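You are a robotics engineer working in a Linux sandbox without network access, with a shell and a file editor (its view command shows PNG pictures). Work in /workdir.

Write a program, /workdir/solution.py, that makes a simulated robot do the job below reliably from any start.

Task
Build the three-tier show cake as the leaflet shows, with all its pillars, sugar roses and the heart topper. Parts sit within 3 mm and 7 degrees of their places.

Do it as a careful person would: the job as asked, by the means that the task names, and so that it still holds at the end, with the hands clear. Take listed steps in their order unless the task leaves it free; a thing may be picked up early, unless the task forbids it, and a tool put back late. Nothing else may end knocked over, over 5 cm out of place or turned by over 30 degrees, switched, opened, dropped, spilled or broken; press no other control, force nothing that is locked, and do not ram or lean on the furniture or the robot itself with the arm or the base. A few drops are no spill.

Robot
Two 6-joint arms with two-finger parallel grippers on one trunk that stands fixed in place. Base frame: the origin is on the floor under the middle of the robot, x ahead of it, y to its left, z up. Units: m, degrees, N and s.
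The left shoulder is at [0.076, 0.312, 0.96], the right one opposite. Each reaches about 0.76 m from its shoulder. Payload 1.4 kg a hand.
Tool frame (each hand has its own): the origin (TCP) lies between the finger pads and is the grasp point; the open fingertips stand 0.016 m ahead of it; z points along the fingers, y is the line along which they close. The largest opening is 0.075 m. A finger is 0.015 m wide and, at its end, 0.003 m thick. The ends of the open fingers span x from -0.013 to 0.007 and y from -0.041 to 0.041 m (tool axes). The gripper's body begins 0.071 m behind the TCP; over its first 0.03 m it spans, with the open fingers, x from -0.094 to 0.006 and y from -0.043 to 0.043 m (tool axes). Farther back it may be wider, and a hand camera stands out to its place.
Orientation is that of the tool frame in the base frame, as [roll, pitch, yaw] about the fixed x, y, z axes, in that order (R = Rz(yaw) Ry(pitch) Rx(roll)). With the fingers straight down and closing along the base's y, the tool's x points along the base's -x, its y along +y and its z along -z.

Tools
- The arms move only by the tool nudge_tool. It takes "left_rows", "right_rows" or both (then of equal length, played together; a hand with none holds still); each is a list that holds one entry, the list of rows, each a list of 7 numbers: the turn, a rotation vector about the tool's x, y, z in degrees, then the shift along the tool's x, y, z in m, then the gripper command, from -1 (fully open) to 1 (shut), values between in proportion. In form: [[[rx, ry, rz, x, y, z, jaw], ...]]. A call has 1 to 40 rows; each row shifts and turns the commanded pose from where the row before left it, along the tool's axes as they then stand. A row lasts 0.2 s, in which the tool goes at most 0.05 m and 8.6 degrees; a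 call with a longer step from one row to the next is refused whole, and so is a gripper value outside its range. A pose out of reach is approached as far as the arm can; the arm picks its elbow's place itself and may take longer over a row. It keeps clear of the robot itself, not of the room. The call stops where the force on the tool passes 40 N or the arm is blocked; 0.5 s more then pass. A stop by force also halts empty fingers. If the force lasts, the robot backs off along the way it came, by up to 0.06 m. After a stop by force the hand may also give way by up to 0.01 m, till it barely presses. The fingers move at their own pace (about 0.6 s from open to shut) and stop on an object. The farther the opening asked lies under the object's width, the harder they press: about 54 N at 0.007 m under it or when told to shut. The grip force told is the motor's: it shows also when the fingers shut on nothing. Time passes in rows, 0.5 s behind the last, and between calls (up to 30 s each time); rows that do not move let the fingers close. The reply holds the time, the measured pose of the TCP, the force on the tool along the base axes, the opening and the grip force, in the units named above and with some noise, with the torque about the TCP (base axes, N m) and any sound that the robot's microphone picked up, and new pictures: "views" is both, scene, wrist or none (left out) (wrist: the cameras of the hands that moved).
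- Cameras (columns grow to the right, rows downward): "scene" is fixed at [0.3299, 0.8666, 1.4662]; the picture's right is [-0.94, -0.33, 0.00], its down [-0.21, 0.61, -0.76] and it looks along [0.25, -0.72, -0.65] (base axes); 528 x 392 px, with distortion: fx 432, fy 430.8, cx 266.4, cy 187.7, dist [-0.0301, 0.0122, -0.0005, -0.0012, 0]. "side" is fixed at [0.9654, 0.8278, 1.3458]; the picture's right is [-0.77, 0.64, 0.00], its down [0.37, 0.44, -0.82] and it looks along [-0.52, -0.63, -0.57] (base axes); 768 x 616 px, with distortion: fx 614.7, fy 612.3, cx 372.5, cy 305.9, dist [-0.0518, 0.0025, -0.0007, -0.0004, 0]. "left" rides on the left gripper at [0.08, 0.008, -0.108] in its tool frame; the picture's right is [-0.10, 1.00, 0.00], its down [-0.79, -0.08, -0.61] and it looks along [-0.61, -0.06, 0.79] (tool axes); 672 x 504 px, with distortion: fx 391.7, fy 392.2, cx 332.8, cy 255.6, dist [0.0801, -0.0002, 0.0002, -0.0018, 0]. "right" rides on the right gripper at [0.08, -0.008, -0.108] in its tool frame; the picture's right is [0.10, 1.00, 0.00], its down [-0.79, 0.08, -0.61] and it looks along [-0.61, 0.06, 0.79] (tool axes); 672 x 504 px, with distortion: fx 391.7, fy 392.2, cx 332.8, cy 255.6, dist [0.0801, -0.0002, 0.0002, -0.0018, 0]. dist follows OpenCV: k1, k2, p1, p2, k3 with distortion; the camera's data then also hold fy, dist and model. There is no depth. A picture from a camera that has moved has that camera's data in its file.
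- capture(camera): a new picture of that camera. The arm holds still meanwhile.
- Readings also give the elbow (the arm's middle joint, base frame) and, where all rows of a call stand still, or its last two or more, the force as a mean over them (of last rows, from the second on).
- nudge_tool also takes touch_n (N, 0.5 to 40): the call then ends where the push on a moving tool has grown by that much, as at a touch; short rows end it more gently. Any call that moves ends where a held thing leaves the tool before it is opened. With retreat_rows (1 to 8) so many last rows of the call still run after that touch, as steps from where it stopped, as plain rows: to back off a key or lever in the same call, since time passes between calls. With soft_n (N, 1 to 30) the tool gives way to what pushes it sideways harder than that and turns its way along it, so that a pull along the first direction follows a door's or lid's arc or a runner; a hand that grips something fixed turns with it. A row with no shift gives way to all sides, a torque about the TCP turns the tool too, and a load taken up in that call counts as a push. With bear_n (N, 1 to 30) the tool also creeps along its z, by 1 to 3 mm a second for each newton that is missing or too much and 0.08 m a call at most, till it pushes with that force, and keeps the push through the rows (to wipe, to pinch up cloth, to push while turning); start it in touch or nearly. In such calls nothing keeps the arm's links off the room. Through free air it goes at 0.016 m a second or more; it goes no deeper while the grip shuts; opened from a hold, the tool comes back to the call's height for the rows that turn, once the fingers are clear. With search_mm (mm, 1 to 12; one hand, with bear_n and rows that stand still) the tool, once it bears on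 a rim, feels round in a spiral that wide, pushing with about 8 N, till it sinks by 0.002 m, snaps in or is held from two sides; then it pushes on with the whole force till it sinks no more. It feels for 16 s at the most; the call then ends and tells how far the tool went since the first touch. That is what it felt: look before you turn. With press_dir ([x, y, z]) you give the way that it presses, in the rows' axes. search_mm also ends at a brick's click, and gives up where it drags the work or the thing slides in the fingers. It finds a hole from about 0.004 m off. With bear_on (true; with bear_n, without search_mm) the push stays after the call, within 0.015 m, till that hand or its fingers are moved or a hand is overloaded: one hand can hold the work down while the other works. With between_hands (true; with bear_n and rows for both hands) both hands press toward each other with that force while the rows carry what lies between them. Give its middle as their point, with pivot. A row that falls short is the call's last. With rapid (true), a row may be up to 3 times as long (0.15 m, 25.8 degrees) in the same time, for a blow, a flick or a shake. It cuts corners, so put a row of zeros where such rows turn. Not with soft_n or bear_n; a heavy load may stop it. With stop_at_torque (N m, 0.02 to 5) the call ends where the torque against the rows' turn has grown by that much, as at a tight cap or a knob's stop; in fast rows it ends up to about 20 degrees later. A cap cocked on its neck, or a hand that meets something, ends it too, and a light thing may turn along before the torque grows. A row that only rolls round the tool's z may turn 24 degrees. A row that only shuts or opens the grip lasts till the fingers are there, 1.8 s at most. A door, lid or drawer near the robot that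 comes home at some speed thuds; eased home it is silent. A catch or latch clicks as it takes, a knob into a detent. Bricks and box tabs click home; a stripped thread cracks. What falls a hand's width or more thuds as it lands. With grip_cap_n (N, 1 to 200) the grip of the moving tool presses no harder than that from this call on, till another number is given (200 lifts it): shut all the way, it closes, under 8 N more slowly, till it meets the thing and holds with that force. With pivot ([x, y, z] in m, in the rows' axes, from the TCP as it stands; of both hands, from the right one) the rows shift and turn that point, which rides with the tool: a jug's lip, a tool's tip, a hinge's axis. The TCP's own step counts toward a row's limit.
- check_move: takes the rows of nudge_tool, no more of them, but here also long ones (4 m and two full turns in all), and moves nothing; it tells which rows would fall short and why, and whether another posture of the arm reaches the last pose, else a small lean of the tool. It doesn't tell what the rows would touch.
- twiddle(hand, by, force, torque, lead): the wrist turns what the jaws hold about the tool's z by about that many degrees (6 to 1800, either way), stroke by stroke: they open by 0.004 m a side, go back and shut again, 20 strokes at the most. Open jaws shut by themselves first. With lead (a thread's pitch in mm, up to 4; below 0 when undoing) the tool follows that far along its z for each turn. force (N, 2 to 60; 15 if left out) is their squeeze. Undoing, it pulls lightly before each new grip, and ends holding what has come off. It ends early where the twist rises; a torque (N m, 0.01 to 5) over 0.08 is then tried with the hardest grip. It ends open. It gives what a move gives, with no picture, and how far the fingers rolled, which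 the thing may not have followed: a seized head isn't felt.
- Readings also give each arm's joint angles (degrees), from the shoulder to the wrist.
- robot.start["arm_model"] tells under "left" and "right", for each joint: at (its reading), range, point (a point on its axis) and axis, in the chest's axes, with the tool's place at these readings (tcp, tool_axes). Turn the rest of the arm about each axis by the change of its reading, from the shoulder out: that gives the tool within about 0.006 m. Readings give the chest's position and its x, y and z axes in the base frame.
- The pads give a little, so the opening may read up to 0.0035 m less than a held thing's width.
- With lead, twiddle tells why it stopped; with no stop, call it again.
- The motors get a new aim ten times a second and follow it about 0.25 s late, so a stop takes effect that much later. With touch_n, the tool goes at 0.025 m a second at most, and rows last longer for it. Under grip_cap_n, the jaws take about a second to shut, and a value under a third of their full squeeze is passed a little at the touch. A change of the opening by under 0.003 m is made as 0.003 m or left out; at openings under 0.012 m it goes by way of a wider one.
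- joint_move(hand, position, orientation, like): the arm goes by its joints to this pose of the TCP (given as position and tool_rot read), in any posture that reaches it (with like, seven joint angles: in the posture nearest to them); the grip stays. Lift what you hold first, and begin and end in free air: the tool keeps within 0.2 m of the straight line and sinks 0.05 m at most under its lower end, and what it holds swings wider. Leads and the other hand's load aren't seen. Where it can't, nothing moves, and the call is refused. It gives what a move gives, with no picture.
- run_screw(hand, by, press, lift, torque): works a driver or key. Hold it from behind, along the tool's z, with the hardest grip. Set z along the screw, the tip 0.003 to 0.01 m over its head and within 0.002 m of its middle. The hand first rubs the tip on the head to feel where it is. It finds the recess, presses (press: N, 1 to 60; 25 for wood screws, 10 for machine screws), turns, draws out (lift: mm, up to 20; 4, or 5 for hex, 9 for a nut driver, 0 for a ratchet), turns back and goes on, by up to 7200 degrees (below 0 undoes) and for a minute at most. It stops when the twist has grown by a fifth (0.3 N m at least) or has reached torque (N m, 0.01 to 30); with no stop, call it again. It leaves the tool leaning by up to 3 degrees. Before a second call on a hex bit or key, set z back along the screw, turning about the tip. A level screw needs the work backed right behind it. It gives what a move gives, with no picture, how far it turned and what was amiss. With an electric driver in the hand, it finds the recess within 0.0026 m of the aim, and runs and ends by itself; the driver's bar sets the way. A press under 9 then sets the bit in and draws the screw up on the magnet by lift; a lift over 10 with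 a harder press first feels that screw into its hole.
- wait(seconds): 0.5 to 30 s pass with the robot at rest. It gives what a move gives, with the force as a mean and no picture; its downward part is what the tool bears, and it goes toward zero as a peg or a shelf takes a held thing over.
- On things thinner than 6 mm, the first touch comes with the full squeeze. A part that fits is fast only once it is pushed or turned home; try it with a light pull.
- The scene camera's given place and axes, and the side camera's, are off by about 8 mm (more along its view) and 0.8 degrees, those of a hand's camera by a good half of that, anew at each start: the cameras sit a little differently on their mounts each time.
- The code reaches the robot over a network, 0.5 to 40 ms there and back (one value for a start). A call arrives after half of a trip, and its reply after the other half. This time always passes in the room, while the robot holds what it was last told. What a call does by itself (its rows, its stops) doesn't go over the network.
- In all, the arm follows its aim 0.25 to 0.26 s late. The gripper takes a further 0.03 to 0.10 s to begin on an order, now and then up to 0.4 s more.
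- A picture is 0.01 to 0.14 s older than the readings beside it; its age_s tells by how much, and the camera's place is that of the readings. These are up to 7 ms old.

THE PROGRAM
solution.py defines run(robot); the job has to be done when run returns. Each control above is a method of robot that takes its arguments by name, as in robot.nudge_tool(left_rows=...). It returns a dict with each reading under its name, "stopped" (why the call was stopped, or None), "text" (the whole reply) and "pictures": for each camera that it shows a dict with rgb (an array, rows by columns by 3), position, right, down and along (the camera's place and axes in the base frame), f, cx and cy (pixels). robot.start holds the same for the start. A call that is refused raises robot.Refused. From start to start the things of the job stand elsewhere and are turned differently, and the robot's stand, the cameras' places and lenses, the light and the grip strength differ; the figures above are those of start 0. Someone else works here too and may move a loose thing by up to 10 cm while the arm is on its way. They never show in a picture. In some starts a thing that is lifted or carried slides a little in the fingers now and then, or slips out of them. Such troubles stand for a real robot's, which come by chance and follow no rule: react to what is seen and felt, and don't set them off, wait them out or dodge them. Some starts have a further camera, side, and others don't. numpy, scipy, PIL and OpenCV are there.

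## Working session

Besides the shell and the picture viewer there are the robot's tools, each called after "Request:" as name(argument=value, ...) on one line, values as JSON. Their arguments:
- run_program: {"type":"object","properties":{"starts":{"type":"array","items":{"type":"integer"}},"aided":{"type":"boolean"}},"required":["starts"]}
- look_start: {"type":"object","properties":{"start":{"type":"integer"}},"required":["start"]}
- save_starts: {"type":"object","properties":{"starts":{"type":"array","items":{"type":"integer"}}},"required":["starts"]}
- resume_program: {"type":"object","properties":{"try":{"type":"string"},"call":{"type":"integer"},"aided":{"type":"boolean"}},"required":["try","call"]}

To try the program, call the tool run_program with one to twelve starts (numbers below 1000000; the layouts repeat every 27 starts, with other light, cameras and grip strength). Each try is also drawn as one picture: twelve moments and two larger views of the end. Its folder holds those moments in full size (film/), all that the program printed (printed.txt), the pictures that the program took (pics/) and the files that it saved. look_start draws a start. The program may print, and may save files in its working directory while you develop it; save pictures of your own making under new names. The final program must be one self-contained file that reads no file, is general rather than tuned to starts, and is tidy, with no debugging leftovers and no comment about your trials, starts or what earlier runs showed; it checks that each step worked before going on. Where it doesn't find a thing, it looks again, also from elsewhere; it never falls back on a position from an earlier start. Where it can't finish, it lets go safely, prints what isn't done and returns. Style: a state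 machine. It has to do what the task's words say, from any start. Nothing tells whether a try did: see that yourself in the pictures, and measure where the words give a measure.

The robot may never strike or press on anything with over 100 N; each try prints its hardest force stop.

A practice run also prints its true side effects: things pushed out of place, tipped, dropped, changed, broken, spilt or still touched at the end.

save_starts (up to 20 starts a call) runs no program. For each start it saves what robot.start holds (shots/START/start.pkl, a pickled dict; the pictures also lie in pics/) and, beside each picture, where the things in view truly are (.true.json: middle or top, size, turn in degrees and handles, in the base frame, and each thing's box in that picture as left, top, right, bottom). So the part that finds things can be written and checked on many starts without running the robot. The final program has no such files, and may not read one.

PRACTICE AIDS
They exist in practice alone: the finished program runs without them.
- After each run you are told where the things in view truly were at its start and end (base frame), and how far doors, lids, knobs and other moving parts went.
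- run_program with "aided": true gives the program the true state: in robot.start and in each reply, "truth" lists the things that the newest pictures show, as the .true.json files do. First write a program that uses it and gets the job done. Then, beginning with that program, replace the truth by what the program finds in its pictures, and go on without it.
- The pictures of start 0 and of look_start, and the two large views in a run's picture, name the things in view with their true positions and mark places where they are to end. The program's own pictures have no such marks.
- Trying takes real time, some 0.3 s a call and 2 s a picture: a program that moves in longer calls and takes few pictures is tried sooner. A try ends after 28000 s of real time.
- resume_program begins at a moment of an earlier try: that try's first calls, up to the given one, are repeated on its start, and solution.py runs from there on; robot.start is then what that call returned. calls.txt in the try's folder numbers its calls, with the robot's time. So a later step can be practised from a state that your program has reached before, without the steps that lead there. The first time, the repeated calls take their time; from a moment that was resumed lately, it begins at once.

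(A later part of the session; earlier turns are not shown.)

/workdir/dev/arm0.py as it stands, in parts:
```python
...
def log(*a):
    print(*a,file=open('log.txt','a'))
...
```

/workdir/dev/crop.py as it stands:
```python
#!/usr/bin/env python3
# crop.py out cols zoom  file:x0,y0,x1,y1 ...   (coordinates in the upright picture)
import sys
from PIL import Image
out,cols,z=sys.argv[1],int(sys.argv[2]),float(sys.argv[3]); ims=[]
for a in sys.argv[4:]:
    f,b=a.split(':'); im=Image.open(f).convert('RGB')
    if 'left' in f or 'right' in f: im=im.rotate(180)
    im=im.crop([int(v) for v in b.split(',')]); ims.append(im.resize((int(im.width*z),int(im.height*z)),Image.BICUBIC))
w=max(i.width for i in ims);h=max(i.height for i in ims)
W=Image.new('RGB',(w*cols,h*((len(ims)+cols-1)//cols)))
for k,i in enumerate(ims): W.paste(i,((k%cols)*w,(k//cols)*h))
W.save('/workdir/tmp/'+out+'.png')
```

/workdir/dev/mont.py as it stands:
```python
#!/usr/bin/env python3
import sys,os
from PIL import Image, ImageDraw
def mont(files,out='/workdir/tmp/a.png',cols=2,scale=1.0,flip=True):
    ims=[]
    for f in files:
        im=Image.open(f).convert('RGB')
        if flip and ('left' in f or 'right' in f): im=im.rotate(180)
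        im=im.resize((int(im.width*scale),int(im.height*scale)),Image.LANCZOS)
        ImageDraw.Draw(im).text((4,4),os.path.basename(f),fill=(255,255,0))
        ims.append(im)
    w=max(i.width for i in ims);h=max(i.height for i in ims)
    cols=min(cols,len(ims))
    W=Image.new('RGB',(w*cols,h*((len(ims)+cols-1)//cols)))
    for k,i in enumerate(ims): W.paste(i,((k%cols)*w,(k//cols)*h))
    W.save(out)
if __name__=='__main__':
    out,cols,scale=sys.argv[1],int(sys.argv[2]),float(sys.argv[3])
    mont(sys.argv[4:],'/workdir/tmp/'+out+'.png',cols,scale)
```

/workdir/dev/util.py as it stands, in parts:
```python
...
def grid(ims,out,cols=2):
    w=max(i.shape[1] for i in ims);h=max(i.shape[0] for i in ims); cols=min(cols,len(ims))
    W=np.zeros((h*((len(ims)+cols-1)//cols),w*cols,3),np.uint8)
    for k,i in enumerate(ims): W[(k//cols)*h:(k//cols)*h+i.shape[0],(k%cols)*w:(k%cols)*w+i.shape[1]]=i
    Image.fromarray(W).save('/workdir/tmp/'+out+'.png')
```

Request:
run_program(starts=[0], aided=true)

```text
start 0: the program ran to its end; ended at 88 s after 43 calls; force stops 0; side effects: none; picture: runs/007_start0/film.png
truly, at the start (base frame, m): large dummy tier middle [0.609, 0.034, 0.783], turned -94.0 degrees; medium dummy tier middle [0.57, 0.42, 0.803], turned -61.0 degrees; small dummy tier middle [0.478, -0.335, 0.798], turned -43.0 degrees; long pillar middle [0.469, 0.271, 0.794], turned 87.0 degrees; short pillar middle [0.466, 0.215, 0.786], turned 87.0 degrees; long pillar middle [0.527, 0.268, 0.794], turned 87.0 degrees; short pillar middle [0.524, 0.212, 0.786], turned 87.0 degrees; long pillar middle [0.584, 0.265, 0.794], turned 87.0 degrees; short pillar middle [0.581, 0.209, 0.786], turned 87.0 degrees; pink sugar rose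 middle [0.472, -0.213, 0.774], turned -120.0 degrees; pink sugar rose middle [0.53, -0.157, 0.774], turned 140.0 degrees; pink sugar rose middle [0.588, -0.213, 0.774], turned -20.0 degrees; red sugar rose middle [0.472, -0.157, 0.778], turned 90.0 degrees; yellow sugar rose middle [0.53, -0.213, 0.774], turned -70.0 degrees; heart topper middle [0.588, -0.157, 0.793], turned -90.0 degrees; wooden riser middle [0.478, -0.335, 0.758], turned 112.0 degrees
truly, at the end (base frame, m): large dummy tier middle [0.609, 0.034, 0.783], turned -94.0 degrees; medium dummy tier middle [0.57, 0.42, 0.803], turned -61.0 degrees; small dummy tier middle [0.478, -0.335, 0.798], turned -43.0 degrees; long pillar middle [0.47, 0.271, 0.794], turned 87.0 degrees; short pillar middle [0.466, 0.215, 0.786], turned 87.0 degrees; long pillar middle [0.527, 0.268, 0.794], turned 87.0 degrees; short pillar middle [0.524, 0.212, 0.786], turned 87.0 degrees; long pillar middle [0.584, 0.265, 0.794], turned 87.0 degrees; short pillar middle [0.581, 0.209, 0.786], turned 87.0 degrees; pink sugar rose middle [0.472, -0.213, 0.774], turned -122.0 degrees; pink sugar rose middle [0.529, -0.158, 0.774], turned 140.0 degrees; pink sugar rose middle [0.587, -0.214, 0.774], turned -20.0 degrees; red sugar rose middle [0.472, -0.158, 0.778], turned 90.0 degrees; yellow sugar rose middle [0.529, -0.213, 0.774], turned -70.0 degrees; heart topper middle [0.586, -0.158, 0.793], turned -90.0 degrees; pillar rack middle [0.525, 0.24, 0.758], turned -93.0 degrees
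```

```bash
cd /workdir/runs/007_start0; grep -E " cmd " log.txt | cut -c1-170; cd pics; F=($(ls *.png | grep -v ^000)); echo ${F[@]}; C=200,130,470,430; ../../../dev/crop.py a 4 1.4 ${F[0]}:$C ${F[1]}:$C ${F[2]}:$C ${F[3]}:$C ${F[5]}:$C ${F[6]}:$C ${F[7]}:$C ${F[8]}:$C ${F[11]}:$C ${F[12]}:$C ${F[16]}:$C ${F[17]}:$C; ../../../dev/mont.py b 2 1 ${F[18]} ${F[21]} ${F[22]} ${F[23]}
```

```text
   1.8 l  cmd [0.36 0.36 0.95] err [ 0.8 -0.9 -0.1] rot [-0.3 -0.1 -0.2] F [3.8, 0.6, 2.8] gap 0.0749 g 0.2 stop None
   3.6 l over cmd [0.4675 0.2711 0.8793] err [ 2.5 -0.3  3.7] rot [-0.3 -0.2  0.2] F [-2.3, -0.9, -0.8] gap 0.049 g 0.0 stop None
   5.5 l down cmd [0.4675 0.2711 0.8093] err [ 0. -0.  2.] rot [-0.2 -0.1  0.2] F [-0.8, -1.0, 0.9] gap 0.049 g 0.0 stop None
   7.8 l jaw cmd [0.4675 0.2711 0.8093] err [-0.6 -0.9  1.8] rot [ 0.  -0.3  0. ] F [-1.0, 0.4, -0.3] gap 0.0218 g 26.6 stop None
   9.8 l lift cmd [0.4675 0.2711 0.8793] err [-2.4 -0.8 -3.4] rot [ 0.1  0.4 -0.1] F [-0.8, 0.2, -3.4] gap 0.0218 g 27.0 stop None
  13.9 l back cmd [0.4675 0.2711 0.8093] err [ 0.2 -0.3  1.6] rot [0.  0.1 0.1] F [0.1, 0.1, 0.4] gap 0.0218 g 26.4 stop None
  15.2 l jaw cmd [0.4675 0.2711 0.8093] err [-0.1 -0.5  1. ] rot [ 0.   0.1 -0. ] F [-0.3, -0.7, 0.5] gap 0.0487 g 0.1 stop None
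  17.2 l up cmd [0.4675 0.2711 0.8793] err [-1.6 -0.5 -2.1] rot [ 0.   0.3 -0. ] F [0.1, -0.4, -0.9] gap 0.0487 g 0.1 stop None
  19.1 r  cmd [ 0.36 -0.3   0.95] err [ 0.5  0.8 -0.4] rot [0.1 0.2 0. ] F [0.9, -1.1, 1.7] gap 0.0749 g 0.0 stop None
  21.0 r over cmd [ 0.4676 -0.1585  0.8652] err [-0.6 -3.   0.9] rot [ 0.1  0.1 -0.2] F [1.0, 1.4, 3.0] gap 0.06 g 0.0 stop None
  23.1 r down cmd [ 0.4676 -0.1585  0.7952] err [1.1 0.2 1.5] rot [ 0.2 -0.3 -0.1] F [0.6, 0.9, 3.6] gap 0.06 g 0.0 stop None
  26.0 r jaw cmd [ 0.4676 -0.1585  0.7952] err [-0.1 -0.3 -0.3] rot [ 0.2 -0.  -0. ] F [-0.9, 0.9, 0.3] gap 0.0341 g 14.3 stop None
  28.2 r lift cmd [ 0.4676 -0.1585  0.8652] err [-2.3 -1.5 -3.4] rot [0.1 0.5 0.1] F [-1.2, -0.1, -1.5] gap 0.0341 g 14.0 stop None
  32.3 r back cmd [ 0.4676 -0.1585  0.7952] err [-0.1  1.1  2. ] rot [ 0.2 -0.   0.1] F [-1.1, -1.2, 3.2] gap 0.0341 g 14.6 stop None
  33.6 r jaw cmd [ 0.4676 -0.1585  0.7952] err [0.1 0.3 2. ] rot [ 0.2 -0.  -0. ] F [-0.3, -0.1, 0.3] gap 0.0492 g 0.0 stop None
  35.8 r up cmd [ 0.4676 -0.1585  0.8652] err [-0.3 -1.5 -3.8] rot [0.1 0.4 0.1] F [-1.3, -0.4, -3.9] gap 0.0492 g 0.1 stop None
  36.7 r over cmd [ 0.4668 -0.2141  0.8649] err [ 0.7  0.2 -2.3] rot [-0.   0.4  0.2] F [3.0, 0.5, -0.4] gap 0.0492 g 0.1 stop None
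  38.8 r down cmd [ 0.4668 -0.2141  0.7949] err [2.  0.8 2.9] rot [ 0.1 -0.3  0.1] F [0.6, 0.2, 1.3] gap 0.0492 g 0.2 stop None
  40.1 r jaw cmd [ 0.4668 -0.2141  0.7949] err [2.2 1.4 3. ] rot [ 0.1 -0.5  0.1] F [-1.9, -1.3, 1.6] gap 0.0247 g 54.2 stop None
  42.2 r lift cmd [ 0.4668 -0.2141  0.8649] err [-1.  -1.  -4.2] rot [-0.2  0.6  0. ] F [-1.1, 0.0, -4.2] gap 0.0247 g 53.8 stop None
  46.4 r back cmd [ 0.4668 -0.2141  0.7949] err [1.9 1.2 3.2] rot [-0.  -0.2  0. ] F [-0.6, 0.0, 1.3] gap 0.0247 g 54.1 stop None
  47.7 r jaw cmd [ 0.4668 -0.2141  0.7949] err [0.9 0.9 1.7] rot [-0.  -0.2  0. ] F [-0.3, -0.2, 0.6] gap 0.0485 g 0.1 stop None
  49.9 r up cmd [ 0.4668 -0.2141  0.8649] err [-0.2  0.1 -4.3] rot [-0.1  0.3 -0. ] F [0.1, 0.4, -2.3] gap 0.0485 g 0.0 stop None
  51.0 r  cmd [ 0.5  -0.17  0.92] err [0.9 0.7 2.2] rot [ 0.3 -0.2 -0.1] F [-4.2, -1.5, -2.2] gap 0.0485 g 0.1 stop None
  52.3 r over cmd [ 0.5854 -0.157   0.8931] err [ 0.1 -1.5  0.8] rot [-0.3  0.4  0.2] F [-8.3, -3.5, -0.2] gap 0.0746 g 0.1 stop None
  54.4 r down cmd [ 0.5854 -0.157   0.8231] err [1.8 1.  4. ] rot [ 0.1 -0.3  0.3] F [-0.2, 0.1, 1.5] gap 0.0746 g 0.1 stop None
  57.3 r jaw cmd [ 0.5854 -0.157   0.8231] err [2.  0.7 2.8] rot [ 0.1 -0.3  0.1] F [-1.1, -0.8, -0.1] gap 0.047 g 11.5 stop None
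  59.5 r lift cmd [ 0.5854 -0.157   0.8931] err [-0.2  0.  -6.6] rot [-0.1  0.7  0.2] F [0.4, 0.5, -0.5] gap 0.047 g 11.3 stop None
  61.2 l  cmd [0.4  0.2  0.98] err [0.9 0.4 1.3] rot [-0. -0. -0.] F [-4.8, 1.7, -3.4] gap 0.0487 g 0.1 stop None
  63.7 l  cmd [ 0.56 -0.03  0.92] err [-1.7 -0.2  4.1] rot [-0.1  0.2  0.2] F [5.9, -3.4, 0.1] gap 0.0487 g 0.0 stop None
  66.2 l  cmd [0.4  0.2  0.98] err [ 1.4 -2.7  0.6] rot [-0.2 -0.3 -0. ] F [5.8, -2.9, 2.4] gap 0.0487 g 0.1 stop None
  70.4 r back cmd [ 0.5854 -0.157   0.8231] err [ 1.9 -0.1  3.3] rot [ 0.2 -0.1  0.1] F [3.9, 1.7, 0.4] gap 0.047 g 11.1 stop None
  71.5 r jaw cmd [ 0.5854 -0.157   0.8231] err [1.3 0.4 2.7] rot [0.1 0.  0.1] F [1.2, 0.0, 1.2] gap 0.047 g 11.1 stop None
  73.6 r up cmd [ 0.5854 -0.157   0.8931] err [-0.2  0.6 -7.1] rot [-0.1  0.8  0.3] F [-5.0, -2.3, -1.2] gap 0.047 g 11.1 stop None
  75.5 r  cmd [ 0.42 -0.2   1.  ] err [ 2.  -0.5 -0.4] rot [ 0.1 -0.3  0.1] F [2.1, 1.7, 0.0] gap 0.0749 g 0.0 stop None
  76.8 l  cmd [0.48 0.12 1.  ] err [-1.7 -0.5  2.4] rot [ 0.1 -0.1 -0.2] F [-7.6, 3.8, -4.3] gap 0.0749 g 0.0 stop None
  79.1 r  cmd [ 0.44 -0.03  1.  ] err [ 0.1 -2.8 -0.8] rot [-0.   0.2 -0.3] F [-6.5, -1.3, -2.6] gap 0.0749 g 0.0 stop None
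  81.4 l  cmd [0.48 0.12 1.  ] err [ 0.1  0.8 -1.8] rot [-0.2  0.4  0.3] F [8.3, -4.0, 4.1] gap 0.0749 g 0.1 stop None
  85.8 l  cmd [0.48 0.12 1.  ] err [-1.2 -1.2 -2.3] rot [ 0.2  0.2 -0.3] F [-5.3, 1.9, -2.3] gap 0.0749 g 0.0 stop None
  88.0 l  cmd [0.48 0.12 1.  ] err [-0.9 -0.3  2.2] rot [-0.1 -0.3  0.1] F [-4.0, 1.6, -3.0] gap 0.0749 g 0.1 stop None
003_left.png 005_left.png 006_left.png 007_left.png 009_left.png 014_right.png 015_right.png 017_right.png 018_right.png 020_right.png 023_right.png 025_right.png 026_right.png 027_right.png 029_right.png 034_right.png 035_right.png 037_right.png 039_left.png 042_right.png 044_right.png 049_right.png 052_right.png 054_right.png 057_right.png
```

View /workdir/tmp/a.png

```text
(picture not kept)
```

View /workdir/tmp/b.png

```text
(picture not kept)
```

```bash
cd /workdir; ls dev runs
cd runs/007_start0/pics; ../../../dev/crop.py a 4 2.6 006_left.png:265,180,405,504 017_right.png:265,180,405,504 026_right.png:265,180,405,504 037_right.png:250,180,405,504; cd /workdir; python3 - <<'EOF'
import sys; sys.path.insert(0,'dev')
from util import *
ims=[]
L=pickle.load(open(f'runs/006_start2/log.pkl','rb'))
for h in ['left','right']:
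    P=[e['r']['pictures'][h]['rgb'] for e in L if e['tag']=='jaw' and 'taken' in e['r'] and e['hand']==h]
    ims+=[P[0],P[2]]
for im in ims:
    for x in range(0,672,50): im[:,x:x+1][::10]=(255,255,0)
    for y in range(0,504,50): im[y:y+1][:,::10]=(255,255,0)
grid([i[150:] for i in ims],'b',2)
EOF
```

```text
dev:
arm0.py
crop.py
e1.py
e2.py
e3.py
e4.py
kin.py
mont.py
t1.py
t2.py
util.py

runs:
003_start1
004_start0
005_start0
006_start0
006_start1
006_start2
006_start3
006_start4
006_start5
007_start0
```

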